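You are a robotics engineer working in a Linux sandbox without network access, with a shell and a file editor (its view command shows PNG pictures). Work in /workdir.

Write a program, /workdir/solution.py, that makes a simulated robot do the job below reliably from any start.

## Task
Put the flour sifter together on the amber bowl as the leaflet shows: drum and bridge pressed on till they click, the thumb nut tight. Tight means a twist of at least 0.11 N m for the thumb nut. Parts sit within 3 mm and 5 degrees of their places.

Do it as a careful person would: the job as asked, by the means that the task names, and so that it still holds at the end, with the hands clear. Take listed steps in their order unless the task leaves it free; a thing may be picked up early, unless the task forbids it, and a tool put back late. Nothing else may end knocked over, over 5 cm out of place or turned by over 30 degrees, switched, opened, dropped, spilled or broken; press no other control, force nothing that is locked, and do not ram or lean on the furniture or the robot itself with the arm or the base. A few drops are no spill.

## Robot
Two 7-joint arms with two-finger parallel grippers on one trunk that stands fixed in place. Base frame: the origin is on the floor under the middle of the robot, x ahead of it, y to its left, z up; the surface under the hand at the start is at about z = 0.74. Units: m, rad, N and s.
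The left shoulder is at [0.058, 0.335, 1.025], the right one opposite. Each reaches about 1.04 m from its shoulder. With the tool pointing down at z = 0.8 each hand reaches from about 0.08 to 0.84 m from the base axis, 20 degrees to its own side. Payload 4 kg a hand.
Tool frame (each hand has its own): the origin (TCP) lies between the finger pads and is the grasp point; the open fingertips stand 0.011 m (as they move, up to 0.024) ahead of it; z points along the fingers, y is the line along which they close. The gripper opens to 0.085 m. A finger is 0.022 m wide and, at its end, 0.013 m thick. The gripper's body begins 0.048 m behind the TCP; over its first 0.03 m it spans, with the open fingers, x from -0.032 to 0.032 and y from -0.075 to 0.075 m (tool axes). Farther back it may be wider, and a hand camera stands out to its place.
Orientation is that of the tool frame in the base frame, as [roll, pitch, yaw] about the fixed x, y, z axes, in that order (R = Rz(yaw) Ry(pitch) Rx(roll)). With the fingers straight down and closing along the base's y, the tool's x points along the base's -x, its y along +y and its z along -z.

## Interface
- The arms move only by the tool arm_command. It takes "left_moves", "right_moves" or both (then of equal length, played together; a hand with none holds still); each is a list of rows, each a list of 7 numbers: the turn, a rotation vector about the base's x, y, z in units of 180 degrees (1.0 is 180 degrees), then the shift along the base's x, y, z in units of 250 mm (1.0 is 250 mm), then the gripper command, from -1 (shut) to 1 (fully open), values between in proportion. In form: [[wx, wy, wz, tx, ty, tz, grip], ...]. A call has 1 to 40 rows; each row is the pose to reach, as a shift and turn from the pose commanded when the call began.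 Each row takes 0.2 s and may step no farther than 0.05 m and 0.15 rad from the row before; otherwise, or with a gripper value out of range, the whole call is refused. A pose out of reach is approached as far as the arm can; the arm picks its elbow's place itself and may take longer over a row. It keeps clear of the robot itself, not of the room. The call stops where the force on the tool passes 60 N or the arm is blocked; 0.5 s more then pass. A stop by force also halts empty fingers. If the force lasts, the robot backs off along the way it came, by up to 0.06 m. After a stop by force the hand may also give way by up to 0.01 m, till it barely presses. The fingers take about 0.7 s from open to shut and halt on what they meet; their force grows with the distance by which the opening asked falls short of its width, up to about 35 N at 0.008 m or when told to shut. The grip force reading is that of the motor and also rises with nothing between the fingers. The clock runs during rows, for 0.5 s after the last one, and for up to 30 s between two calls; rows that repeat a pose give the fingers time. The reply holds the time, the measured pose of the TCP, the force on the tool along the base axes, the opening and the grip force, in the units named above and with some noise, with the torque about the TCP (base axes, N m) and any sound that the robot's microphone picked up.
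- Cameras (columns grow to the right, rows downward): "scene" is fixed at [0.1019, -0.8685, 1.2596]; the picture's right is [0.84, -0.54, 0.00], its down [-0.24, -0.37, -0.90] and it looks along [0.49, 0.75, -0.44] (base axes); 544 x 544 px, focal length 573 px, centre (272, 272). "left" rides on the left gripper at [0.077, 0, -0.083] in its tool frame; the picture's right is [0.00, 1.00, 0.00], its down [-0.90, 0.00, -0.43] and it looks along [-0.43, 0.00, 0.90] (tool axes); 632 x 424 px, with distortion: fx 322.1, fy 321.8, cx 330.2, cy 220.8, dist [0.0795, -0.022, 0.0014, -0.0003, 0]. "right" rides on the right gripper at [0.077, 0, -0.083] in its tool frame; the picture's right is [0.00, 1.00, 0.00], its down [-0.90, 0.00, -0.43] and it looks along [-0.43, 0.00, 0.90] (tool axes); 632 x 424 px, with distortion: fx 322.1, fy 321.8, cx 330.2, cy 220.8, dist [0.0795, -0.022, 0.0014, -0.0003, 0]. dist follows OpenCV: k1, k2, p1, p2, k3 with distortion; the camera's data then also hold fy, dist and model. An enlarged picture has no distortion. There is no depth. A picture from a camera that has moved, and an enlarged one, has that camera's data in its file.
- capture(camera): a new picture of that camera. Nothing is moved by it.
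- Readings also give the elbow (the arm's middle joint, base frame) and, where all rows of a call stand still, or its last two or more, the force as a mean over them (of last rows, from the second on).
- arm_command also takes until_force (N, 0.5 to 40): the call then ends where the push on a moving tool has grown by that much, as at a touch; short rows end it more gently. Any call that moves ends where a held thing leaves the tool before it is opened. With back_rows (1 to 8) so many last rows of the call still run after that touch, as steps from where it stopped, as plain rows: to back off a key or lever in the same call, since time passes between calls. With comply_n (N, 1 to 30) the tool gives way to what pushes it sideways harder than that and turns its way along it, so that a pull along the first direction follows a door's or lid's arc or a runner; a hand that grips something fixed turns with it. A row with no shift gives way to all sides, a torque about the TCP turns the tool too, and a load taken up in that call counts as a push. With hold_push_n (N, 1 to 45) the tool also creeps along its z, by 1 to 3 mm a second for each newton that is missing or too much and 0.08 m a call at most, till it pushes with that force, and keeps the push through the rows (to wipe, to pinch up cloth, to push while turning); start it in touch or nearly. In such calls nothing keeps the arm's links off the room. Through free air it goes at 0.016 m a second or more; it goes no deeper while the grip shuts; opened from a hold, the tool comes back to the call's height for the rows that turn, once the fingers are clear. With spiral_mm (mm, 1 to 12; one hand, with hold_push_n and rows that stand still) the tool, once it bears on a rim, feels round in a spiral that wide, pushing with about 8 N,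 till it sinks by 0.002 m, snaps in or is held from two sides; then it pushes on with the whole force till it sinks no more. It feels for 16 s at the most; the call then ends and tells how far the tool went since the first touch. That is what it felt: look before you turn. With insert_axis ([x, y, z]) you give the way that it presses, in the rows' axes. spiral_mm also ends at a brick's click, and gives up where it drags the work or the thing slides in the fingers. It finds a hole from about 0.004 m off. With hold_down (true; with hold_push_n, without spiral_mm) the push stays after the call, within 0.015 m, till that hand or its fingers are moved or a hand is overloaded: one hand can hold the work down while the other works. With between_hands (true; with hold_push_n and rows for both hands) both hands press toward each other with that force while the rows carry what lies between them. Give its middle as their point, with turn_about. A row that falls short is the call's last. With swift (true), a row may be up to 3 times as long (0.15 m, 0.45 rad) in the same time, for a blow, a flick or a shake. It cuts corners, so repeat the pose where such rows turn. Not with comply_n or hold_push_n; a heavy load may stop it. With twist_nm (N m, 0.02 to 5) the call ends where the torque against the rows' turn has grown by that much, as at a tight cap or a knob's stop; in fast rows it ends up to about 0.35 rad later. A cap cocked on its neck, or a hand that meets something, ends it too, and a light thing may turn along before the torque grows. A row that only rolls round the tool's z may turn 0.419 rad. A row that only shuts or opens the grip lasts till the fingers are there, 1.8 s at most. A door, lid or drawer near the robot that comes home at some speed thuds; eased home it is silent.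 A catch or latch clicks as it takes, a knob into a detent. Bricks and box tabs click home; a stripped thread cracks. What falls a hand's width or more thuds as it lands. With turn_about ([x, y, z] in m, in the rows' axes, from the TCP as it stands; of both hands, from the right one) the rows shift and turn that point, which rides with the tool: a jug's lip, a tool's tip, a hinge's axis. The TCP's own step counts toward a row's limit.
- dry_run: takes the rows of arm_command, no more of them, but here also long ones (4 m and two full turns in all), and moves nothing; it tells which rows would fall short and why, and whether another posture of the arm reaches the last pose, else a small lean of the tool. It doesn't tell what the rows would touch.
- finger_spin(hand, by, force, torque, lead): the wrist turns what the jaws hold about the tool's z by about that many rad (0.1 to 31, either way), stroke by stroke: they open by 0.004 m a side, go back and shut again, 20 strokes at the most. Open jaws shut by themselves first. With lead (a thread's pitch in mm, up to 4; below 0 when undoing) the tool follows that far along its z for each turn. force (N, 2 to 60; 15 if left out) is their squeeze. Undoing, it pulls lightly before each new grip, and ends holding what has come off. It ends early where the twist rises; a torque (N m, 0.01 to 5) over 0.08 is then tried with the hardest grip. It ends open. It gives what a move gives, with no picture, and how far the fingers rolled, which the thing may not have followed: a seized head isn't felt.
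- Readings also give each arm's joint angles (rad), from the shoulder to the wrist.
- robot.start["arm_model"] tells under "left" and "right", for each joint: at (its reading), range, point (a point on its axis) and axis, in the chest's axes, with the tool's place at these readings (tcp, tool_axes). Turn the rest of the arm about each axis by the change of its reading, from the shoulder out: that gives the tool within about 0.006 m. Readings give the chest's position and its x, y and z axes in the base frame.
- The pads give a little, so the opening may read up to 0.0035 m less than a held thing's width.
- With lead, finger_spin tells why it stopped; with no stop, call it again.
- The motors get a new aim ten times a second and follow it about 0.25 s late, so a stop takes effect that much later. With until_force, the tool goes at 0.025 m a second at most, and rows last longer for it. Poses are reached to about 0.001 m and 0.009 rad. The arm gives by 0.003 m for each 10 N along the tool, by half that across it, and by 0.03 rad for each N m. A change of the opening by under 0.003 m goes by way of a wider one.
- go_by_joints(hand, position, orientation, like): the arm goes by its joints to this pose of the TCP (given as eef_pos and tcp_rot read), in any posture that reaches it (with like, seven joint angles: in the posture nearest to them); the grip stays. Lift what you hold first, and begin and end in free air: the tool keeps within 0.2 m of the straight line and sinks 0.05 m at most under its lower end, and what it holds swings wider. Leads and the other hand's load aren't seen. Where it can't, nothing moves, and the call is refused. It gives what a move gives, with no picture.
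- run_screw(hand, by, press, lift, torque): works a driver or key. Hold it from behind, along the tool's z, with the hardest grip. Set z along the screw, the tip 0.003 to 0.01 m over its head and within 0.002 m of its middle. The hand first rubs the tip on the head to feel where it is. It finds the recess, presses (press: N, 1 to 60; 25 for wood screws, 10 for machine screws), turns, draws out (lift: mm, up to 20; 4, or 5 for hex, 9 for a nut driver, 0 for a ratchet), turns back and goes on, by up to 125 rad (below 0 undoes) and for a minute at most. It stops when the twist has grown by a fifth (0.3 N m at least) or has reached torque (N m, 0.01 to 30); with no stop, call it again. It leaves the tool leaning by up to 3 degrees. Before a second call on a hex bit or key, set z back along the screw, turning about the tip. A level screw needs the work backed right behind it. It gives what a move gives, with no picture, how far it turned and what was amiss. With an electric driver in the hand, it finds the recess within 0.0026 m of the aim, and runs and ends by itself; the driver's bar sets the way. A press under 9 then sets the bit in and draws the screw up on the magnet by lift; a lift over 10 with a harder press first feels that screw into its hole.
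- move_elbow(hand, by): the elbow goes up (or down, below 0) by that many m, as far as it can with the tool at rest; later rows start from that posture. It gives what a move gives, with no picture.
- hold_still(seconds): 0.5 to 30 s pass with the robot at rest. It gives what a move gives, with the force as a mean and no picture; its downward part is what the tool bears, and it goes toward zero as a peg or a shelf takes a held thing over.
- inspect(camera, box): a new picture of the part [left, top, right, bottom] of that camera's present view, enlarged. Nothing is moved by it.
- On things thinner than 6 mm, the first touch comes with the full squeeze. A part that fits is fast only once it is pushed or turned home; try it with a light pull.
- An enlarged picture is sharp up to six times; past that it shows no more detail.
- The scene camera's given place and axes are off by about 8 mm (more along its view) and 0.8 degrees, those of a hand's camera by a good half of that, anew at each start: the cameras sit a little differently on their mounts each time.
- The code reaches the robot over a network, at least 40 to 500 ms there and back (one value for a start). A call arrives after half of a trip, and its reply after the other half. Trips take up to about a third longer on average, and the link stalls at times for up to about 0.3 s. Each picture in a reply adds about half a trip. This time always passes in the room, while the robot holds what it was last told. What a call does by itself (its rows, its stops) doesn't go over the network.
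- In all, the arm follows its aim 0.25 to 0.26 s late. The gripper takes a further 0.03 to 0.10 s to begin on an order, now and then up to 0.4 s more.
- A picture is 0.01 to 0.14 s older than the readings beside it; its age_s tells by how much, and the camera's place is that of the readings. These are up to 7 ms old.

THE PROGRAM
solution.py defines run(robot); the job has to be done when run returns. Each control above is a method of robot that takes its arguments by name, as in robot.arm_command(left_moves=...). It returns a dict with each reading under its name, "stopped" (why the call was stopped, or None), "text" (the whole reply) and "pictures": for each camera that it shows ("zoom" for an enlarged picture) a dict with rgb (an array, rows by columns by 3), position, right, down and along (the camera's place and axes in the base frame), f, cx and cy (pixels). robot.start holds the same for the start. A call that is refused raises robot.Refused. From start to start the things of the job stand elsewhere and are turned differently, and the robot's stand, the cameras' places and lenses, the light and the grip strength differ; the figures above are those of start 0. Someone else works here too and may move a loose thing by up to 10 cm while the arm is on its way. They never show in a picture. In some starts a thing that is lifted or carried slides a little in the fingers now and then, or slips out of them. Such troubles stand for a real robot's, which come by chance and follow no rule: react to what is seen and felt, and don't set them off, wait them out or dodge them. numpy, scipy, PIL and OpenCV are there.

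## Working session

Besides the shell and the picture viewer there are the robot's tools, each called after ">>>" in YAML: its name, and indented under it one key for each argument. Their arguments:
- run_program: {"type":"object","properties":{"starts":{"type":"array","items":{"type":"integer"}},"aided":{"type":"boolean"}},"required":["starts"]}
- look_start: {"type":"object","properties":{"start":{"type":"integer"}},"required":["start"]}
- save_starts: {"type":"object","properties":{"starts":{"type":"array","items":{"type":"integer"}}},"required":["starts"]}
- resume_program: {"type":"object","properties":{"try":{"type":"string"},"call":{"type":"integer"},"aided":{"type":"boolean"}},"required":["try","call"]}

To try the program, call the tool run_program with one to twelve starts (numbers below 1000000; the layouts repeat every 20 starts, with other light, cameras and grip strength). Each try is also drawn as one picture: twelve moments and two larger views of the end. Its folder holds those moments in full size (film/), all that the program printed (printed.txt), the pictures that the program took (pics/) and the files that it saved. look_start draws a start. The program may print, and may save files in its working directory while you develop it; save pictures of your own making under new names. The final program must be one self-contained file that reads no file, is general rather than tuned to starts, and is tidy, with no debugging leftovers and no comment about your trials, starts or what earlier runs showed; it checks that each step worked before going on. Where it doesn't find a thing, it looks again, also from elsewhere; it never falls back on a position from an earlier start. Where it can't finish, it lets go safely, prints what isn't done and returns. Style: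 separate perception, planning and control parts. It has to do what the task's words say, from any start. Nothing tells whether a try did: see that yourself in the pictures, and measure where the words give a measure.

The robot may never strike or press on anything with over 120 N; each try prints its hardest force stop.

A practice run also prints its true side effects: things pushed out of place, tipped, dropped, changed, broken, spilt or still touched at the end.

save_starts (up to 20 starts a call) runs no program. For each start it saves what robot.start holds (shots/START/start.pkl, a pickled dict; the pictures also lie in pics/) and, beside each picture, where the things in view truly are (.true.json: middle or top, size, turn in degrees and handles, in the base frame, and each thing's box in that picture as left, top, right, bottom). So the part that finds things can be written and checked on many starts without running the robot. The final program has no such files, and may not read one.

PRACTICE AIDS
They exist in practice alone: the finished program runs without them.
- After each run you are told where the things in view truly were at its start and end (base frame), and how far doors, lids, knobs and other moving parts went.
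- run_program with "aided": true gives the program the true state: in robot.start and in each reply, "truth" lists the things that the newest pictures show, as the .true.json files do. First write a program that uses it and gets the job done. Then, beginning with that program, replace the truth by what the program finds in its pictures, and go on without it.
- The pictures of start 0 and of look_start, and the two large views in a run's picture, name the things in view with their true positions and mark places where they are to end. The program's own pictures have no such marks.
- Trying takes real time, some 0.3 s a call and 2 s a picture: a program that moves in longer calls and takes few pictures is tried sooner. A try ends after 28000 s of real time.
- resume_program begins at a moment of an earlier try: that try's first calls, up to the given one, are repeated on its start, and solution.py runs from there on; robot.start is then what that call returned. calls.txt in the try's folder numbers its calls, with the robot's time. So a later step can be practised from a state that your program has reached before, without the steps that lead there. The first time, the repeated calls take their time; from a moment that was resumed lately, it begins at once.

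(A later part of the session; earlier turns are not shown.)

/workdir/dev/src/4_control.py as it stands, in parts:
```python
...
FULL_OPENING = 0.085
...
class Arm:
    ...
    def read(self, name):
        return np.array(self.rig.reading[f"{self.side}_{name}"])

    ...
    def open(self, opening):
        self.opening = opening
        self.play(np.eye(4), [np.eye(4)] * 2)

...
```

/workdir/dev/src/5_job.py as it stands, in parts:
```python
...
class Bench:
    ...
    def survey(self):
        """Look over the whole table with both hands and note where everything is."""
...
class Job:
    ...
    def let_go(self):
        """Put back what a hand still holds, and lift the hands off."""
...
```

```bash
cd /workdir/dev; cat src/5_job.py; cat hook.py; cat build.sh o.sh
```

```text
# ======================================================================================
# The job
# ======================================================================================

# seat: height of the part's foot over that of its base. slack: how far above that it may stop
# when it has gone in.
Step = namedtuple("Step", "part base seat slack clicks")
STEPS = [Step(COLLAR, BOWL, 50 * MM, 2.5 * MM, False),
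         Step(MESH, COLLAR, 13 * MM, 2.5 * MM, False),
         Step(DRUM, COLLAR, 16 * MM, 6 * MM, True),
         Step(PADDLE, DRUM, 0.2 * MM, 3 * MM, False),
         Step(BRIDGE, DRUM, 47.5 * MM, 4.5 * MM, True),
         Step(CRANK, BRIDGE, 23.3 * MM, 3 * MM, False),
         Step(NUT, BRIDGE, 40.5 * MM, 1.8 * MM, False)]
BENCH_MIDDLE, BENCH_HALF_SIZE = np.array([0.52, 0.0]), np.array([0.33, 0.72])
HOVER = 18 * MM
NUT_TRAVEL = 7 * MM
TIGHT = 0.17

# Each: y of the spot looked at, and the camera's swing sideways and outward.
SWEEP = [(0.36, 0.35, -0.2), (0.36, 0, 0.25), (0.3, -0.6, 0), (0.03, 0.3, 0.1)]
# Each: distance, yaw, swing sideways and outward, and the offset from the picture's middle.
CALIBRATION_VIEWS = [(0.42, 0, 0, 0.1, 0), (0.24, 1.7, 0.45, 0, 0), (0.34, 1.7, 0, 0, 0.14),
                     (0.26, 0, 0.45, 0, 0.11), (0.26, 0, -0.45, 0, -0.11),
                     (0.34, -1.7, 0, 0, -0.14), (0.24, -1.7, -0.45, 0, 0)]


class Bench:
    """What is known of the things on the table, and the arms' ways about it and of looking at it."""

    def __init__(self, robot):
        self.rig = Rig(robot)
        self.arms = [Arm(self.rig, side) for side in ("left", "right")]
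        self.loose = {step.part: None for step in STEPS}
        self.stack, self.trays = {BOWL: None}, []
        self.parked, self.calibrated, self.surveys = set(), set(), 0

    def things(self, without=None):
        known = [*self.loose.items(), *self.stack.items(), *((TRAY, pose) for pose in self.trays)]
        return [(shape, pose) for shape, pose in known if shape is not without]

    def hiding(self, shape, pose):
        """The things that may hide parts of a shape at this pose."""
        return [(other, at) for other, at in self.things(shape)
                if other not in (TRAY, BOWL) and at is not None and apart(at, pose) < 0.14]

    def other(self, arm):
        return self.arms[arm is self.arms[0]]

    def shift_stack(self, member, pose):
        """Take it that the whole stack has gone with this member of it."""
        old = self.stack[member]
        spin = wrap(yaw_of(pose) - yaw_of(old), member.period) if member.period else 0.0
        change = upright(place_of(pose), spin) @ shift(*-place_of(old))
        self.stack = {shape: change @ at for shape, at in self.stack.items()}

    def fly(self, arm, end):
        part, hang, girth, step = None, 0.04, 0.1, 0.04
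        if arm.load:
            part, hang, step = arm.load.part, arm.load.pose[2, 3], 0.025
            girth = np.linalg.norm(arm.load.pose[:2, 3]) + part.radius
        if not arm.move(*route(arm.pose, end, self.things(part), hang, girth), step=step):
            level = skyline(self.things(part), end[None, :3, 3], 2.0) + hang + 0.07
            arm.rise(max(level - arm.pose[2, 3], 0), step)
            arm.untangle(shift(z=max(level - end[2, 3], 0)) @ end)
            arm.move(end, step=step)

    def park(self, arm):
        if arm not in self.parked:
            rest = upright((0.42, 0.48 * arm.sign, 1.0), np.pi) @ DOWN
            self.fly(arm, rest)
            if arm.tangled:
                arm.untangle(rest)
            self.parked.add(arm)

    def travel(self, arm, end):
        self.park(self.other(arm))
        self.parked.discard(arm)
        self.fly(arm, end)

    def look(self, arm, target, *wish):
        self.travel(arm, choose_view(arm.posture, self.things(), np.asarray(target), *wish))

    def glance(self, arm, shape, guess, spread, margin=0.012):
        """One enlarged view of a thing from where the hand is, and the thing's pose in it."""
        view = arm.picture(frame_points(shape, guess, margin))
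        fit = fit_shape(shape, guess, [view], spread, others=self.hiding(shape, guess))
        if not trusted(fit):
            raise Setback(f"the {shape.name} is not where it was")
        return view, fit.pose

    def sweep(self, arm):
        """Whole pictures of an arm's half of the table, from other places each time."""
        x, distance = [(0.48, 0.44), (0.44, 0.47), (0.54, 0.41)][self.surveys % 3]
        views = []
        for y, sideways, outward in SWEEP:
            self.look(arm, (x, y * arm.sign, TABLE), distance, np.pi, sideways * arm.sign, outward)
            views.append(arm.picture())
        return views

    def calibrate(self, arm, views):
        """Find how a hand's camera sits, by looking at one blue ring from many sides."""
        middle, half_size = BENCH_MIDDLE + (0, 0.25 * arm.sign), BENCH_HALF_SIZE * (1, 0.6)
        (_, pose), ring = max(((search_shape(ring, views, middle, half_size, 3 * MM)[0], ring)
                               for ring in (DRUM, COLLAR)), key=lambda entry: entry[0][0])
        facing = np.arctan2(*(place_of(pose) - arm.shoulder)[1::-1]) + np.pi
        centre, sightings = (0, 0, 0.7 * ring.level), []
        for distance, yaw, *wish in CALIBRATION_VIEWS:
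            self.look(arm, carry(pose, centre), distance, facing + yaw, *wish)
            view, seen = self.glance(arm, ring, pose, (8, 8, 6, 0.7, 0.7, 4), 0.025)
            sightings.append((view, carry(seen, centre)))
        mount, miss = solve_mount(sightings)
        print("calibrated", arm.side, miss, six(np.eye(4), mount))
        if miss > 5:
            raise Setback(f"the {ring.name} did not stay still for the {arm.side} camera")
        arm.mount = mount
        for view in views:
            view.mount = mount
        self.calibrated.add(arm)

    def find(self, shape, last, views, floor):
        """A thing's pose in the views: near where it was last, else anywhere; None if not seen."""
        others = []
        if last is not None:
            others = self.hiding(shape, last)
            fit = fit_shape(shape, last, views, (3, 3, 2, 3, 3, 4), others=others)
            if merit(fit) > 0.7:
                return fit.pose
        fit = find_shape(shape, views, BENCH_MIDDLE, BENCH_HALF_SIZE, floor)
        return fit.pose if trusted(fit) else None

    def survey(self):
        """Look over the whole table with both hands and note where everything is."""
        views = []
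        for arm in self.arms:
            own = self.sweep(arm)
            if arm not in self.calibrated:
                self.calibrate(arm, own)
            views += own
        self.surveys += 1
        self.trays = [search_shape(TRAY, views, BENCH_MIDDLE + (0, y), 0.22, 3 * MM, TABLE)[0][1]
                      for y in (-0.33, 0.33)]
        widest = next(shape for shape in (DRUM, COLLAR, BOWL) if shape in self.stack)
        last = self.stack[widest]
        pose = self.find(widest, last, views, TABLE if last is None else last[2, 3])
        if pose is None:
            raise Setback(f"the {widest.name} is not to be seen")
        if last is None:
            self.stack[BOWL] = upright(place_of(pose))
        else:
            self.shift_stack(widest, pose)
        for part, last in self.loose.items():
            self.loose[part] = self.find(part, last, views, TABLE + 2 * MM)


class Job:
    """The leaflet's steps."""

    def __init__(self, robot):
        self.bench = Bench(robot)
        self.rig = self.bench.rig

    def goals(self, step):
        """The poses that a part may have on the stack.

        The handle faces the nut's side, so that the crank, opposite it, faces the free hand.
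        """
        stack, part = self.bench.stack, step.part
        if part is DRUM:
            nut = self.bench.loose[NUT]
            yaws = [np.pi if nut is None or nut[1, 3] < 0.15 else 0.0]
        elif part is CRANK:
            away = yaw_of(stack[DRUM]) - np.pi / 2
            yaws = [away + wrap(yaw_of(stack[PADDLE]) - away, np.pi / 2)]
        elif part.period:
            yaws = yaw_of(stack[DRUM]) + np.arange(0, 6.2, part.period)
        else:
            yaws = np.array(ALL_ROUND) * DEG
        return [upright(place_of(stack[step.base]) + (0, 0, step.seat), yaw) for yaw in yaws]

    def top(self):
        return max(pose[2, 3] + shape.height for shape, pose in self.bench.stack.items())

    def plan(self, step):
        """The arm, grasp and goal for a step."""
        bench, part, goals = self.bench, step.part, self.goals(step)
        pose = bench.loose[part]
        if pose is None:
            raise Setback(f"the {part.name} is not to be seen")
        things = [(shape, at) for shape, at in bench.things(part) if at is not None]
        back = max(tray[0, 3] for tray in bench.trays) + 0.17
        options = []
        for arm in bench.arms:
            cost, grasp, goal = choose_grasp(part, pose, goals, self.top() + HOVER - goals[0][2, 3],
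                                             arm.posture, things, back)
            cost += 5 * np.linalg.norm(arm.shoulder - place_of(pose))
            if part is NUT:
                cost += 30 * (bench.stack[CRANK][1, 0] * arm.sign > 0)
            options.append((cost, arm, grasp, goal))
        print("grasp", part.name, [(o[1].side, round(o[0], 1), six(DOWN, o[2].tool).round()) for o in options])
        return min(options, key=lambda option: option[0])[1:]

    def pick(self, arm, part, grasp):
        """Measure a part from two sides, grip it, and see that it is in the fingers."""
        bench, pose = self.bench, self.bench.loose[part]
        camera_side = np.cross(place_of(pose) - arm.shoulder, (pose @ grasp.tool)[:3, 0])[2]
        bench.look(arm, carry(pose, part.middle), 0.22, heading(pose @ grasp.tool),
                   -np.copysign(0.45, camera_side))
        arm.open(grasp.opening)
        first, pose = bench.glance(arm, part, pose, (3, 3, 1.5, 2, 2, 4))
        tool = pose @ grasp.tool
        bench.travel(arm, shift(z=max(arm.pose[2, 3] - tool[2, 3], 0.1)) @ tool)
        arm.descend(pose[2, 3] + part.height + 0.045)
        second, pose = bench.glance(arm, part, pose, (2.5, 2.5, 0.7, 1, 1, 2))
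        pose = fit_shape(part, pose, [first, second], (1.5, 1.5, 2, 2, 2, 1),
                         others=bench.hiding(part, pose)).pose
        if tilt_of(pose) < 2 * DEG:
            pose = upright(place_of(pose), yaw_of(pose))
        bench.loose[part], tool = pose, pose @ grasp.tool
        arm.settle(shift(z=arm.pose[2, 3] - tool[2, 3]) @ tool)
        arm.descend(tool[2, 3])
        arm.shut()
        if abs(arm.width - grasp.width) > 2.5 * MM:
            raise Setback(f"the grip on the {part.name} failed")
        arm.load = Load(part, inverse(arm.pose) @ pose, grasp)
        arm.rise(0.015, 4 * MM)
        self.measure_load(arm, arm.picture(frame_points(part, arm.pose @ arm.load.pose, 0.012)))

    def measure_load(self, arm, view):
        part = arm.load.part
        fit = fit_held(part, arm.pose @ arm.load.pose, view)
        if not arm.holding or not trusted(fit):
            raise Setback(f"the {part.name} is not in the fingers as it was")
        print("in hand", six(arm.load.pose, inverse(arm.pose) @ fit.pose))
        arm.load = arm.load._replace(pose=inverse(arm.pose) @ fit.pose)

    def sight(self, arm, step, goal):
        """Over the stack, measure the held part and its base in one picture; gives the new goal."""
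        bench, part = self.bench, step.part
        bench.travel(arm, shift(z=self.top() + HOVER - goal[2, 3]) @ goal @ inverse(arm.load.pose))
        base = bench.stack[step.base]
        view = arm.picture(np.vstack([frame_points(part, arm.pose @ arm.load.pose, 0.01),
                                      frame_points(step.base, base, 0.006)]))
        self.measure_load(arm, view)
        hiding = [(shape, pose) for shape, pose in bench.stack.items()
                  if shape not in (step.base, BOWL)] + [(part, arm.pose @ arm.load.pose)]
        fit = fit_shape(step.base, base, [view], (3, 3, 0.6, 0, 0, 3), others=hiding)
        if fit.support < 0.5:
            raise Setback(f"the {step.base.name} is not where it was")
        bench.shift_stack(step.base, fit.pose)
        return min(self.goals(step), key=lambda new: abs(wrap(yaw_of(new) - yaw_of(goal))))

    def insert(self, arm, step, goal):
        """Lower the held part into its place; gives that place."""
        for attempt in range(4):
            goal = self.sight(arm, step, goal)
            tool = goal @ inverse(arm.load.pose)
            arm.settle(shift(z=self.top() + 4 * MM - goal[2, 3]) @ tool, 0.5 * MM)
            arm.lower(arm.pose[2, 3] - tool[2, 3] + 4 * MM, 3)
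            print("seated", step.part.name, six(goal, arm.pose @ arm.load.pose))
            if attempt and arm.pose[2, 3] - tool[2, 3] > step.slack:
                arm.push(6, 3, spiral_mm=3, insert_axis=[0, 0, -1])
                arm.ease()
                arm.lower(max(arm.pose[2, 3] - tool[2, 3], 0) + 3 * MM, 3)
            if not arm.holding:
                raise Setback(f"the {step.part.name} has left the fingers")
            if arm.pose[2, 3] - tool[2, 3] < step.slack:
                return goal
            arm.rise(self.top() + 8 * MM - (arm.pose @ arm.load.pose)[2, 3], 3 * MM)
        raise Setback(f"the {step.part.name} does not go in")

    def press(self, arm, goal, clicks):
        """Press the held part on until it clicks, or until the fingers begin to slide."""
        floor = (goal @ inverse(arm.load.pose))[2, 3] - 2.5 * MM
        for _ in range(10):
            if self.rig.clicks > clicks or arm.pose[2, 3] < floor or arm.read("ft_force")[2] > 28:
                break
            arm.slide((0, 0, -1.5 * MM), 0.5 * MM)
        arm.ease()
        if self.rig.clicks == clicks:
            raise Setback("no click")

    def tighten(self, arm):
        """Screw the nut down while the other hand keeps the crank from turning."""
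        bench, helper = self.bench, self.bench.other(arm)
        hold = holding_pose(bench.stack[CRANK])
        helper.open(0.04)
        bench.parked.discard(helper)
        helper.move(shift(z=0.08) @ hold @ shift(z=-0.1), hold @ shift(z=-0.04))
        helper.slide(place_of(hold) - place_of(helper.pose), 3 * MM, until_force=4)
        helper.open(0.024)
        for _ in range(6):
            reply = self.rig.call("finger_spin", hand=arm.side, by=25, force=15, torque=TIGHT, lead=1.0)
            if reply["stopped"] or "twist" in reply["text"]:
                break
        print("spin", {k: v for k, v in reply.items() if not re.match("left|right|chest|text|pict|truth", k)})
        helper.open(0.04)
        helper.move(hold @ shift(z=-0.08))

    def release(self, arm):
        arm.open(arm.load.grasp.opening)
        arm.load = None
        arm.rise(0.05)

    def check(self, arm, step, goal):
        """See from two sides that a part sits in its place."""
        bench, part = self.bench, step.part
        bench.loose[part], yaw, views = goal, heading(arm.pose), []
        for sideways in (0.4, -0.4):
            bench.look(arm, carry(goal, part.middle), 0.22 + part.height / 2, yaw, sideways)
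            views.append(arm.picture(np.vstack([frame_points(part, goal, 0.012), frame_points(
                step.base, bench.stack[step.base], 0.005)])))
        fit = fit_shape(part, goal, views, (2.5, 2.5, 2, 2, 2, 3), others=bench.hiding(part, goal))
        bench.loose[part] = fit.pose
        base = bench.stack[step.base]
        seen = fit_shape(step.base, base, views, (2.5, 2.5, 0.6, 0, 0, 3), others=bench.hiding(step.base, base))
        print("checked", part.name, six(goal, fit.pose), (place_of(fit.pose) - place_of(seen.pose)) * 1e3)
        if not trusted(fit) or abs(fit.pose[2, 3] - goal[2, 3]) > 2.5 * MM:
            raise Setback(f"the {part.name} does not sit in its place")
        del bench.loose[part]
        bench.stack[part] = upright(place_of(goal), yaw_of(fit.pose))
        bench.shift_stack(part, upright((*fit.pose[:2, 3], goal[2, 3]), yaw_of(fit.pose)))

    def assemble(self, step):
        arm, grasp, goal = self.plan(step)
        self.pick(arm, step.part, grasp)
        clicks = self.rig.clicks
        goal = self.insert(arm, step, goal)
        if step.clicks:
            self.press(arm, goal, clicks)
        if step.part is NUT:
            self.tighten(arm)
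            goal = shift(z=-NUT_TRAVEL) @ goal
        self.release(arm)
        self.check(arm, step, goal)

    def let_go(self):
        """Put back what a hand still holds, and lift the hands off."""
        for arm in self.bench.arms:
            if arm.holding:
                tool = self.bench.loose[arm.load.part] @ inverse(arm.load.pose)
                self.bench.travel(arm, shift(z=0.025) @ tool)
                arm.lower(0.03, 3)
                self.release(arm)
            elif arm not in self.bench.parked:
                arm.load = None
                arm.open(max(arm.opening, arm.width + 0.014))
                arm.rise(0.04)
            arm.open(FULL_OPENING)

    def complete(self, step):
        for attempt in range(4):
            try:
                if attempt or not self.bench.surveys:
                    self.let_go()
                    self.bench.survey()
                return self.assemble(step)
            except Setback as setback:
                print(f"Setback: {setback}.")
        raise Setback(f"the {step.part.name} is not in place")


def run(robot):
    job = Job(robot)
    try:
        for step in STEPS:
            job.complete(step)
        print("Done.")
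    except Setback as setback:
        print(f"Not done: {setback}.")
        job.let_go()
    for arm in job.bench.arms:
        job.bench.park(arm)

# ---- development hook ----
import pickle as _pk, time as _tm, re as _re
np.set_printoptions(precision=2, suppress=True, linewidth=220)
_out=open('out.txt','w'); _log=[]; _truth={}; _state={'n':0,'pic':0,'t':0}
_print=print
def P(*a): _print(*a,file=_out,flush=True)
def print(*a):
    P('>>',*a)
    if 'not done' in str(a).lower() or 'Done' in str(a) or 'Setback' in str(a): _print(*a)
def six(a,b): return np.r_[(place_of(b)-place_of(a))/MM,rotation_between(a,b)/DEG]
def true_pose(t):
    n=t['name'].split()[-1]; c=np.array(t['centre'],float); c[2]-=t['size'][2]/2; y=t['yaw']*DEG
    if t['tilt']==0: c[2]=t['foot_top_z'][0]
    if n=='tray': y+=np.pi/2
    return upright(c,y)@{'drum':shift(0,-.0185,0),'crank':shift(-.0247,0,0)}.get(n,np.eye(4))
_call=Rig.call
def _logged(self,control,**a):
    r=_call(self,control,**a); _state['n']+=1
    for t in r.get('truth') or []: _truth[t['name'].replace('sifter ','').replace('amber ','')]=t
    if 'time_s' in r:
        h='left' if 'left_moves' in a or a.get('hand')=='left' else 'right' if 'right_moves' in a or a.get('hand')=='right' else _state.get('h','left'); _state['h']=h
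        extra=[l for l in r['text'].split('\n') if not _re.match(r'(time_s|left_|right_|chest|(left|right) joints allow|truth)',l)]
        o={k:v for k,v in a.items() if not k.endswith('_moves')}
        rows=a.get(h+'_moves')
        P(f"  c{_state['n']} t{r['time_s']:.0f} {control[:6]} {h[0]} {len(rows) if rows else ''} {o or ''} p{(np.array(r[h+'_eef_pos'])*1e3).round(1)} f{r[h+'_ft_force']} w{r[h+'_gripper_width']*1e3:.1f} q{np.array(r[h+'_joint angles']).round(1)}",'| '+' / '.join(extra)[:330] if extra else '')
    return r
Rig.call=_logged
_pic=Arm.picture
def _picture(self,*a,**k):
    v=_pic(self,*a,**k); _state['pic']+=1; v.id=_state['pic']; v.side=self.side; v.width=self.width; v.call=_state['n']
    v.truth=dict(_truth); _views.append(v)
    return v
_views=[]
Arm.picture=_picture
_fit=fit_shape
def fit_shape(shape,guess,views,spread,pivot=None,others=(),**k):
    f=_fit(shape,guess,views,spread,pivot,others,**k)
    _log.append(dict(shape=shape.name,guess=guess,views=[v.id for v in views],spread=spread,pivot=pivot,others=[(s.name,p) for s,p in others],fit=tuple(f),k=k))
    P(f"    fit#{len(_log)-1} {shape.name} v{[v.id for v in views]} at{(place_of(f.pose)*1e3).round(1)} yaw{yaw_of(f.pose)/DEG:.1f} tilt{tilt_of(f.pose)/DEG:.1f} d{six(guess,f.pose).round(1)} sup{f.support:.2f} col{f.colour:.2f} err{(f.error/np.repeat([MM,DEG],3)).round(1)}")
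    return f
_check=Job.check
def _chk(self,arm,step,goal):
    try: return _check(self,arm,step,goal)
    finally:
        n=step.part.name
        if n in _truth: P('   TRUE',n,_truth[n]['centre'],_truth[n]['yaw'],_truth[n]['tilt'],_truth[n]['foot_top_z'])
Job.check=_chk
_run=run
def run(robot):
    for t in robot.start.get('truth') or []: _truth[t['name'].replace('sifter ','').replace('amber ','')]=t
    try: _run(robot)
    except Exception as e:
        import traceback; P(traceback.format_exc()); _print("CRASH",repr(e)[:200])
    finally:
        V={v.id:dict(png=cv2.imencode('.png',v.rgb)[1].tobytes(),stated=v.stated,mount=v.mount,focal=v.focal,centre=v.centre,lens=v.lens,width=v.width,side=v.side,call=v.call,truth=v.truth) for v in _views}
        _pk.dump((V,_log),open('log.pkl','wb'))
#!/bin/bash
cd /workdir
case "$1" in
 final) cat dev/src/*.py > solution.py;;
 dev) cat dev/src/*.py dev/hook.py > solution.py;;
 *) cat dev/src/*.py dev/$1.py dev/hook.py > solution.py;;
esac
python3 -m py_compile solution.py && wc -l solution.py
#!/bin/bash
# o.sh rundir [from-pattern] : short log
f=/workdir/runs/$1/out.txt
sed -n "/${2:-grasp}/,\$p" $f | sed 's/arm_co //;s/ err\[.*//;s/ q\[[^]]*\]//;s/: the force on the tool changed by as much as was asked; the commanded pose now lies on the row.s line, as far along as the tool got/ TOUCH/' | cut -c1-${3:-330}
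```

```bash
cd /workdir/dev; python3 - <<'E'
import re
p='src/4_control.py'; s=open(p).read()
s=s.replace("        self.opening = opening\n        self.play","        self.opening = min(opening, FULL_OPENING)\n        self.play")
open(p,'w').write(s)
p='src/5_job.py'; s=open(p).read()
s=s.replace("""                if attempt or not self.bench.surveys:
                    self.let_go()
                    self.bench.survey()
""","""                if attempt:
                    self.let_go()
                if attempt or not self.bench.surveys:
                    self.bench.survey()
""")
open(p,'w').write(s)
E
./build.sh dev
```

```text
1387 solution.py
```

>>> run_program:
  starts: [22]
  aided: true

```text
start 22: the program ran to its end; ended at 659 s after 208 calls; force stops 0; side effects: none; picture: runs/016_start22/film.png
truly, at the start (base frame, m): amber bowl middle [0.429, -0.078, 0.77], turned 112.0 degrees; sifter collar middle [0.376, 0.181, 0.757], turned -89.0 degrees; mesh disc middle [0.54, 0.2, 0.754], turned 17.0 degrees; sifter paddle middle [0.527, -0.312, 0.79], turned 57.0 degrees; sifter crank middle [0.4, -0.345, 0.762], turned 140.0 degrees; sifter drum middle [0.337, -0.459, 0.775], turned 87.0 degrees; sifter bridge middle [0.536, 0.306, 0.755], turned -176.0 degrees; thumb nut middle [0.602, -0.507, 0.751], turned -96.0 degrees; mesh tray middle [0.454, 0.222, 0.746], turned -89.0 degrees; drum tray middle [0.46, -0.395, 0.746], turned -90.0 degrees; sifter leaflet middle [0.747, -0.04, 0.873], turned -89.0 degrees
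truly, at the end (base frame, m): amber bowl middle [0.426, -0.078, 0.77], turned 109.0 degrees; sifter collar middle [0.425, -0.077, 0.803], turned -84.0 degrees; mesh disc middle [0.425, -0.078, 0.813], turned 16.0 degrees; sifter paddle middle [0.425, -0.077, 0.853], turned 74.0 degrees; sifter crank middle [0.43, -0.051, 0.895], turned 79.0 degrees; sifter drum middle [0.424, -0.096, 0.837], turned 178.0 degrees; sifter bridge middle [0.425, -0.077, 0.865], turned 178.0 degrees; thumb nut middle [0.425, -0.076, 0.895], turned -112.0 degrees; drum tray middle [0.46, -0.395, 0.746], turned -90.0 degrees; mesh tray middle [0.454, 0.222, 0.746], turned -89.0 degrees
Done.
```

```bash
cd /workdir/dev; grep -E ">>|TRUE" ../runs/016_start22/out.txt | cut -c1-260; ./o.sh 016_start22 "seated thumb" 420
```

```text
>> calibrated left 1.2758517122643995 [-1.59 -0.67  0.82 -0.07 -0.64 -0.16]
>> calibrated right 1.1604062556052273 [ 2.56 -2.27 -3.54  0.43  0.13  0.58]
>> grasp collar [('left', np.float64(3.3), array([ -0., -63.,  39.,   0.,   0., 180.])), ('right', np.float64(4.4), array([ 44.,  44.,  39.,   0.,   0., 135.]))]
>> in hand [-0.02  1.05  0.05  0.01 -0.04  0.01]
>> in hand [ 0.    0.54  2.38 -0.87  0.27 -0.1 ]
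>> seated collar [ 0.27  0.5   0.31  0.23 -0.23  0.03]
>> checked collar [ 0.51  0.89  0.08  0.03 -0.03  0.  ] [ 0.51  0.89 50.08]
   TRUE collar [0.429, -0.077, 0.803] -83.0 0 [0.79, 0.817]
>> grasp mesh disc [('left', np.float64(3.9), array([  0.,  -0.,  29.,   0.,   0., 180.])), ('right', np.float64(6.1), array([  0.,  -0.,  29.,   0.,   0., 180.]))]
>> in hand [-0.55  0.84  0.29 -0.08 -0.07 -0.02]
>> in hand [ 0.04 -0.38  0.02  0.09 -0.07  0.04]
>> seated mesh disc [-0.03  0.1  -0.71 -0.11 -0.03 -0.01]
>> checked mesh disc [ 0.19 -0.12 -0.7   0.74 -0.71  0.  ] [-0.13 -0.36 12.48]
   TRUE mesh disc [0.429, -0.077, 0.813] 17.0 0 [0.803, 0.824]
>> grasp drum [('left', np.float64(116.5), array([ 48.,  33.,  64.,   0.,   0., -55.])), ('right', np.float64(2.6), array([-50., -29.,  64.,  -0.,   0., 120.]))]
>> in hand [ 0.53  0.44  0.5  -0.29 -0.05  0.36]
>> in hand [ 0.1  -0.05  0.03 -0.1   0.05  0.02]
>> seated drum [ 0.82 -0.74  0.28  0.09 -0.13  0.17]
>> checked drum [ 0.51 -0.1   0.17  0.12  0.09  0.32] [-0.03  0.14 16.12]
   TRUE drum [0.43, -0.096, 0.837] 180.0 0 [0.806, 0.868]
>> grasp paddle [('left', np.float64(11.3), array([  0.,   6.,  74., -11.,  11.,  90.])), ('right', np.float64(2.9), array([   0.,    0.,   72.,   -0.,   -0., -135.]))]
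>> in hand [-0.35 -0.44  0.05 -0.11 -0.17  0.05]
>> in hand [ 0.08  0.25 -0.01 -0.21  0.05 -0.02]
>> seated paddle [-0.51  0.23 -0.11  0.14  0.09 -0.21]
>> checked paddle [-0.28  0.31  0.15 -0.   -0.16 -0.11] [-0.08  0.29  0.23]
   TRUE paddle [0.43, -0.077, 0.853] 90.0 0 [0.807, 0.898]
>> grasp bridge [('left', np.float64(3.7), array([  0.,  -0.,  32.,   0.,   0., 180.])), ('right', np.float64(47.3), array([ -6.,   0.,  33.,   0., -14.,   0.]))]
>> in hand [ 0.07 -0.67  0.06  0.04  0.04 -0.07]
>> in hand [-0.07 -0.36  0.18  0.02 -0.05 -0.04]
>> seated bridge [-0.49  0.01  0.01  0.12 -0.11 -0.09]
>> checked bridge [-0.01  0.13  0.21  0.06  0.05 -0.08] [ 0.    0.01 47.96]
   TRUE bridge [0.43, -0.077, 0.865] 180.0 0 [0.854, 0.876]
>> grasp crank [('left', np.float64(17.3), array([28.,  0., 28.,  0., 14.,  0.])), ('right', np.float64(5.3), array([50., -0., 38.,  0.,  0., 15.]))]
>> in hand [ 0.35 -0.06  0.12 -0.03 -0.04  0.15]
>> in hand [-0.36  0.34  0.16  0.03 -0.13 -0.12]
>> seated crank [ 0.25 -0.27  1.43 -0.06 -0.19 -0.3 ]
>> checked crank [ 0.21  0.89  1.72 -5.08 -1.09 -0.05] [-0.08  0.95 24.81]
   TRUE crank [0.43, -0.049, 0.893] 90.0 9 [0.869, 0.917]
>> grasp thumb nut [('left', np.float64(496.1), array([  0.,  -0.,  33.,   0.,   0., 180.])), ('right', np.float64(21.1), array([  0.,  -0.,  33.,   0.,   0., 180.]))]
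>> in hand [ 0.26 -0.43  0.08  0.12 -0.01  0.02]
>> in hand [-0.39  0.38 -0.03  0.02 -0.06 -0.01]
>> seated thumb nut [-0.32  0.15 -0.8   0.03  0.07 -0.  ]
>> spin {'stopped': 'the twist at the wrist rose to the torque asked for', 'time_s': 639.0, 'fingers rolled': 10.664, 'strokes': 6}
>> checked thumb nut [-4.39  1.52  0.79 -0.25 -0.3   0.  ] [ 0.03  1.04 34.19]
   TRUE thumb nut [0.425, -0.076, 0.895] -112.0 1 [0.887, 0.902]
>> Done.
>> seated thumb nut [-0.32  0.15 -0.8   0.03  0.07 -0.  ]
  c192 t438 l 2  p[ 420.   481.6 1000.3] f[0.5, -0.7, 0.4] w39.6 
  c193 t444 l 26  p[428.2  26.8 908.7] f[-0.1, 0.1, 0.0] w39.6 
  c194 t448 l 14 {'until_force': 4} p[430.5 -11.9 903.4] f[-0.3, -0.9, 0.2] w39.6 
  c195 t449 l 2  p[430.6 -11.7 903.3] f[0.0, 0.6, 0.1] w24.0 
  c196 t514 finger r  {'hand': 'right', 'by': 25, 'force': 15, 'torque': 0.17, 'lead': 1.0} p[428.2 -76.2 924.4] f[-0.6, 0.6, 0.1] w38.5 | fingers rolled: 15.708 / strokes: 6
  c197 t574 finger r  {'hand': 'right', 'by': 25, 'force': 15, 'torque': 0.17, 'lead': 1.0} p[426.3 -75.9 922.7] f[-0.3, 0.3, -1.0] w38.5 | fingers rolled: 12.566 / strokes: 5
  c198 t639 finger r  {'hand': 'right', 'by': 25, 'force': 15, 'torque': 0.17, 'lead': 1.0} p[424.6 -75.6 922.9] f[0.3, 0.6, -0.4] w38.4 | fingers rolled: 10.664 / strokes: 6 / stopped: the twist at the wrist rose to the torque asked for
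>> spin {'stopped': 'the twist at the wrist rose to the torque asked for', 'time_s': 639.0, 'fingers rolled': 10.664, 'strokes': 6}
  c199 t640 l 2  p[430.8 -11.7 903.5] f[-0.2, -0.2, -0.1] w40.0 
  c200 t642 l 3  p[429.8  67.5 914.4] f[-0.3, 0.5, -0.7] w40.0 
  c201 t643 r 2  p[424.6 -75.4 922.9] f[-0.2, 1.1, 0.7] w38.4 
  c202 t644 r 5  p[424.7 -74.7 973. ] f[0.1, -0.7, -0.3] w38.4 
  c203 t650 l 25  p[ 419.7  479.8 1001. ] f[-0.4, 0.5, 1.0] w40.0 
  c204 t652 r 6  p[359.4 -27.3 994.5] f[-0.9, -0.7, -0.1] w38.4 
  c206 t654 r 8  p[ 415.  -105.3 1023.3] f[0.6, -0.6, 0.6] w38.4 
    fit#114 thumb nut v[63, 64] at[425.2 -75.9 888. ] yaw0.0 tilt0.4 d[-4.4  1.5  0.8 -0.3 -0.3  0. ] sup0.87 col0.71
    fit#115 bridge v[63, 64] at[425.2 -76.9 853.8] yaw-1.6 tilt0.0 d[-4.4  0.5  0.1  0.   0.  -1.8] sup0.91 col0.61
>> checked thumb nut [-4.39  1.52  0.79 -0.25 -0.3   0.  ] [ 0.03  1.04 34.19]
   TRUE thumb nut [0.425, -0.076, 0.895] -112.0 1 [0.887, 0.902]
>> Done.
  c208 t659 r 11  p[ 419.5 -480.2  999.7] f[0.6, 0.1, 0.2] w38.4 
```

View /workdir/runs/016_start22/film.png

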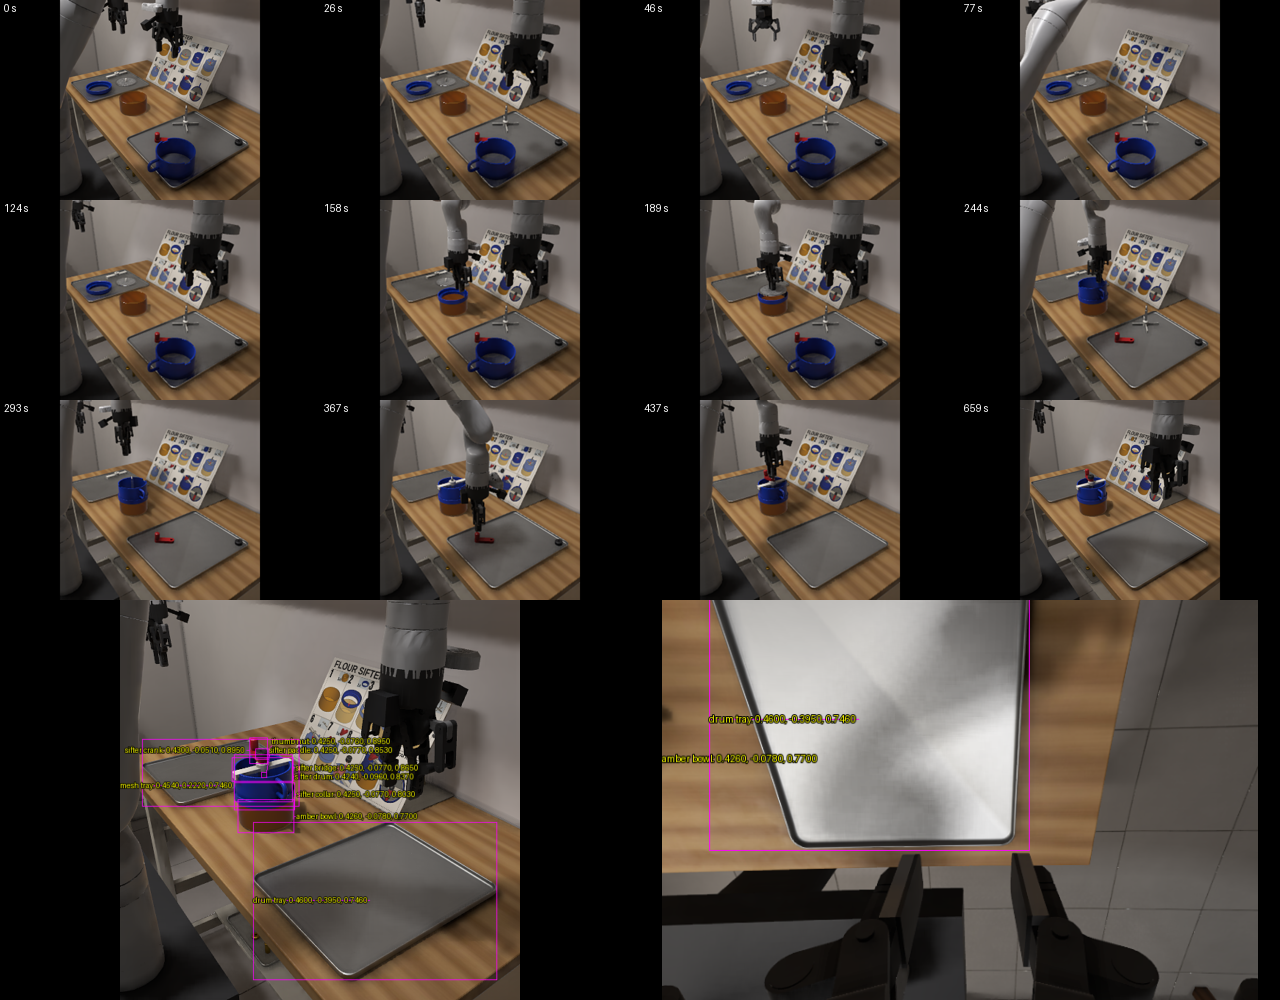

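>>> run_program:
  starts: [100,101,103,104,106,116]
  aided: true

```text
start 100: the program ran to its end; ended at 680 s after 232 calls; force stops 0; side effects: none; picture: runs/017_start100/film.png
truly, at the start (base frame, m): amber bowl middle [0.548, -0.069, 0.77], turned -65.0 degrees; sifter collar middle [0.407, 0.228, 0.757], turned -94.0 degrees; mesh disc middle [0.572, 0.183, 0.754], turned -91.0 degrees; sifter paddle middle [0.588, -0.373, 0.79], turned 3.0 degrees; sifter crank middle [0.617, -0.516, 0.762], turned 179.0 degrees; sifter drum middle [0.441, -0.406, 0.775], turned -170.0 degrees; sifter bridge middle [0.542, 0.385, 0.755], turned 43.0 degrees; thumb nut middle [0.474, -0.235, 0.747], turned 153.0 degrees; mesh tray middle [0.494, 0.224, 0.746], turned -91.0 degrees; drum tray middle [0.51, -0.395, 0.746], turned -90.0 degrees; sifter leaflet middle [0.792, -0.09, 0.873], turned -90.0 degrees
truly, at the end (base frame, m): amber bowl middle [0.548, -0.069, 0.77], turned -65.0 degrees; sifter collar middle [0.547, -0.069, 0.803], turned -97.0 degrees; mesh disc middle [0.546, -0.069, 0.813], turned -93.0 degrees; sifter paddle middle [0.547, -0.068, 0.853], turned -11.0 degrees; sifter crank middle [0.549, -0.042, 0.895], turned 84.0 degrees; sifter drum middle [0.546, -0.087, 0.837], turned 178.0 degrees; sifter bridge middle [0.547, -0.069, 0.865], turned -2.0 degrees; thumb nut middle [0.547, -0.068, 0.895], turned 146.0 degrees; drum tray middle [0.51, -0.395, 0.746], turned -90.0 degrees; mesh tray middle [0.494, 0.224, 0.746], turned -91.0 degrees
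Done.

start 101: the program ran to its end; ended at 705 s after 225 calls; force stops 0; side effects: none; picture: runs/017_start101/film.png
truly, at the start (base frame, m): amber bowl middle [0.511, 0.041, 0.77], turned 173.0 degrees; sifter collar middle [0.355, 0.295, 0.757], turned -179.0 degrees; mesh disc middle [0.54, 0.247, 0.754], turned 30.0 degrees; sifter paddle middle [0.545, -0.245, 0.79], turned -45.0 degrees; sifter crank middle [0.352, -0.079, 0.758], turned -21.0 degrees; sifter drum middle [0.382, -0.269, 0.775], turned -180.0 degrees; sifter bridge middle [0.575, 0.373, 0.756], turned -178.0 degrees; thumb nut middle [0.449, -0.4, 0.751], turned -89.0 degrees; mesh tray middle [0.46, 0.315, 0.746], turned -90.0 degrees; drum tray middle [0.46, -0.295, 0.746], turned -90.0 degrees; sifter leaflet middle [0.742, 0.01, 0.873], turned -90.0 degrees
truly, at the end (base frame, m): amber bowl middle [0.509, 0.041, 0.77], turned 172.0 degrees; sifter collar middle [0.508, 0.042, 0.803], turned 179.0 degrees; mesh disc middle [0.507, 0.042, 0.813], turned 29.0 degrees; sifter paddle middle [0.508, 0.042, 0.853], turned -15.0 degrees; sifter crank middle [0.512, 0.069, 0.895], turned 80.0 degrees; sifter drum middle [0.507, 0.023, 0.837], turned 178.0 degrees; sifter bridge middle [0.508, 0.042, 0.865], turned 179.0 degrees; thumb nut middle [0.508, 0.043, 0.895], turned -104.0 degrees; mesh tray middle [0.46, 0.315, 0.746], turned -90.0 degrees; drum tray middle [0.46, -0.295, 0.746], turned -90.0 degrees
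Done.

start 103: the program ran to its end; ended at 726 s after 234 calls; force stops 0; side effects: none; picture: runs/017_start103/film.png
truly, at the start (base frame, m): amber bowl middle [0.611, -0.11, 0.77], turned 34.0 degrees; sifter collar middle [0.472, 0.174, 0.757], turned -90.0 degrees; mesh disc middle [0.619, 0.207, 0.754], turned -176.0 degrees; sifter paddle middle [0.628, -0.392, 0.79], turned -173.0 degrees; sifter crank middle [0.628, -0.477, 0.762], turned 3.0 degrees; sifter drum middle [0.417, -0.34, 0.775], turned 76.0 degrees; sifter bridge middle [0.474, 0.32, 0.756], turned 44.0 degrees; thumb nut middle [0.453, -0.485, 0.751], turned 59.0 degrees; mesh tray middle [0.549, 0.215, 0.746], turned -90.0 degrees; drum tray middle [0.544, -0.4, 0.746], turned -87.0 degrees; sifter leaflet middle [0.847, -0.094, 0.873], turned -91.0 degrees
truly, at the end (base frame, m): amber bowl middle [0.611, -0.111, 0.77], turned 34.0 degrees; sifter collar middle [0.609, -0.11, 0.803], turned -88.0 degrees; mesh disc middle [0.609, -0.111, 0.813], turned -175.0 degrees; sifter paddle middle [0.609, -0.11, 0.853], turned 170.0 degrees; sifter crank middle [0.611, -0.084, 0.895], turned 85.0 degrees; sifter drum middle [0.61, -0.129, 0.837], turned -179.0 degrees; sifter bridge middle [0.609, -0.11, 0.865], turned 1.0 degrees; thumb nut middle [0.609, -0.11, 0.895], turned 49.0 degrees; drum tray middle [0.544, -0.4, 0.746], turned -87.0 degrees; mesh tray middle [0.549, 0.215, 0.746], turned -90.0 degrees
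Done.

start 104: the program ran to its end; ended at 672 s after 236 calls; force stops 0; side effects: none; picture: runs/017_start104/film.png
truly, at the start (base frame, m): amber bowl middle [0.41, 0.038, 0.77], turned -141.0 degrees; sifter collar middle [0.394, 0.272, 0.757], turned 9.0 degrees; mesh disc middle [0.572, 0.243, 0.754], turned 104.0 degrees; sifter paddle middle [0.572, -0.231, 0.79], turned -26.0 degrees; sifter crank middle [0.601, -0.452, 0.758], turned 149.0 degrees; sifter drum middle [0.415, -0.194, 0.775], turned -180.0 degrees; sifter bridge middle [0.437, 0.447, 0.757], turned 143.0 degrees; thumb nut middle [0.419, -0.302, 0.751], turned 17.0 degrees; mesh tray middle [0.494, 0.302, 0.746], turned -91.0 degrees; drum tray middle [0.493, -0.219, 0.746], turned -90.0 degrees; sifter leaflet middle [0.794, 0.009, 0.873], turned -90.0 degrees
truly, at the end (base frame, m): amber bowl middle [0.41, 0.038, 0.77], turned -141.0 degrees; sifter collar middle [0.409, 0.039, 0.803], turned 9.0 degrees; mesh disc middle [0.409, 0.038, 0.813], turned 105.0 degrees; sifter paddle middle [0.409, 0.039, 0.853], turned -12.0 degrees; sifter crank middle [0.412, 0.065, 0.895], turned 83.0 degrees; sifter drum middle [0.409, 0.02, 0.837], turned 180.0 degrees; sifter bridge middle [0.409, 0.039, 0.865], turned 180.0 degrees; thumb nut middle [0.409, 0.04, 0.895], turned 10.0 degrees; mesh tray middle [0.494, 0.302, 0.746], turned -91.0 degrees; drum tray middle [0.493, -0.219, 0.746], turned -90.0 degrees
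Done.

start 106: the program ran to its end; ended at 721 s after 232 calls; force stops 0; side effects: none; picture: runs/017_start106/film.png
truly, at the start (base frame, m): amber bowl middle [0.643, 0.015, 0.77], turned -55.0 degrees; sifter collar middle [0.469, 0.224, 0.757], turned -91.0 degrees; mesh disc middle [0.648, 0.245, 0.754], turned 76.0 degrees; sifter paddle middle [0.657, -0.284, 0.79], turned 102.0 degrees; sifter crank middle [0.665, -0.461, 0.762], turned 145.0 degrees; sifter drum middle [0.462, -0.301, 0.775], turned -47.0 degrees; sifter bridge middle [0.612, 0.383, 0.757], turned 143.0 degrees; thumb nut middle [0.639, -0.521, 0.747], turned -15.0 degrees; drum tray middle [0.549, -0.362, 0.746], turned -92.0 degrees; mesh tray middle [0.547, 0.262, 0.746], turned -91.0 degrees; sifter leaflet middle [0.849, -0.029, 0.873], turned -90.0 degrees
truly, at the end (base frame, m): amber bowl middle [0.643, 0.015, 0.77], turned -55.0 degrees; sifter collar middle [0.642, 0.016, 0.803], turned -94.0 degrees; mesh disc middle [0.641, 0.016, 0.813], turned 75.0 degrees; sifter paddle middle [0.642, 0.016, 0.853], turned 76.0 degrees; sifter crank middle [0.646, 0.042, 0.895], turned 81.0 degrees; sifter drum middle [0.642, -0.003, 0.837], turned 179.0 degrees; sifter bridge middle [0.642, 0.016, 0.865], turned 180.0 degrees; thumb nut middle [0.642, 0.017, 0.895], turned -27.0 degrees; drum tray middle [0.549, -0.362, 0.746], turned -92.0 degrees; mesh tray middle [0.547, 0.262, 0.746], turned -91.0 degrees
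Done.

start 116: the program ran to its end; ended at 214 s after 121 calls; force stops 0; side effects: none; picture: runs/017_start116/film.png
truly, at the start (base frame, m): amber bowl middle [0.637, 0.034, 0.77], turned 37.0 degrees; sifter collar middle [0.505, 0.29, 0.757], turned -59.0 degrees; mesh disc middle [0.697, 0.335, 0.754], turned -179.0 degrees; sifter paddle middle [0.723, -0.283, 0.79], turned -73.0 degrees; sifter crank middle [0.652, -0.386, 0.762], turned -23.0 degrees; sifter drum middle [0.529, -0.252, 0.775], turned -89.0 degrees; sifter bridge middle [0.585, 0.487, 0.755], turned -131.0 degrees; thumb nut middle [0.69, -0.175, 0.751], turned -110.0 degrees; mesh tray middle [0.61, 0.315, 0.746], turned -90.0 degrees; drum tray middle [0.607, -0.296, 0.746], turned -90.0 degrees; sifter leaflet middle [0.892, 0.01, 0.873], turned -90.0 degrees
truly, at the end (base frame, m): amber bowl middle [0.637, 0.034, 0.77], turned 37.0 degrees; sifter collar middle [0.505, 0.29, 0.757], turned -59.0 degrees; mesh disc middle [0.697, 0.335, 0.754], turned -179.0 degrees; sifter paddle middle [0.723, -0.283, 0.79], turned -73.0 degrees; sifter crank middle [0.652, -0.386, 0.762], turned -23.0 degrees; sifter drum middle [0.529, -0.252, 0.775], turned -89.0 degrees; sifter bridge middle [0.585, 0.487, 0.755], turned -131.0 degrees; thumb nut middle [0.69, -0.175, 0.751], turned -110.0 degrees; mesh tray middle [0.61, 0.315, 0.746], turned -90.0 degrees; drum tray middle [0.607, -0.296, 0.746], turned -90.0 degrees
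Setback: the collar is not where it was.
Setback: the collar is not where it was.
Setback: the collar is not where it was.
Setback: the collar is not where it was.
Not done: the collar is not in place.
```

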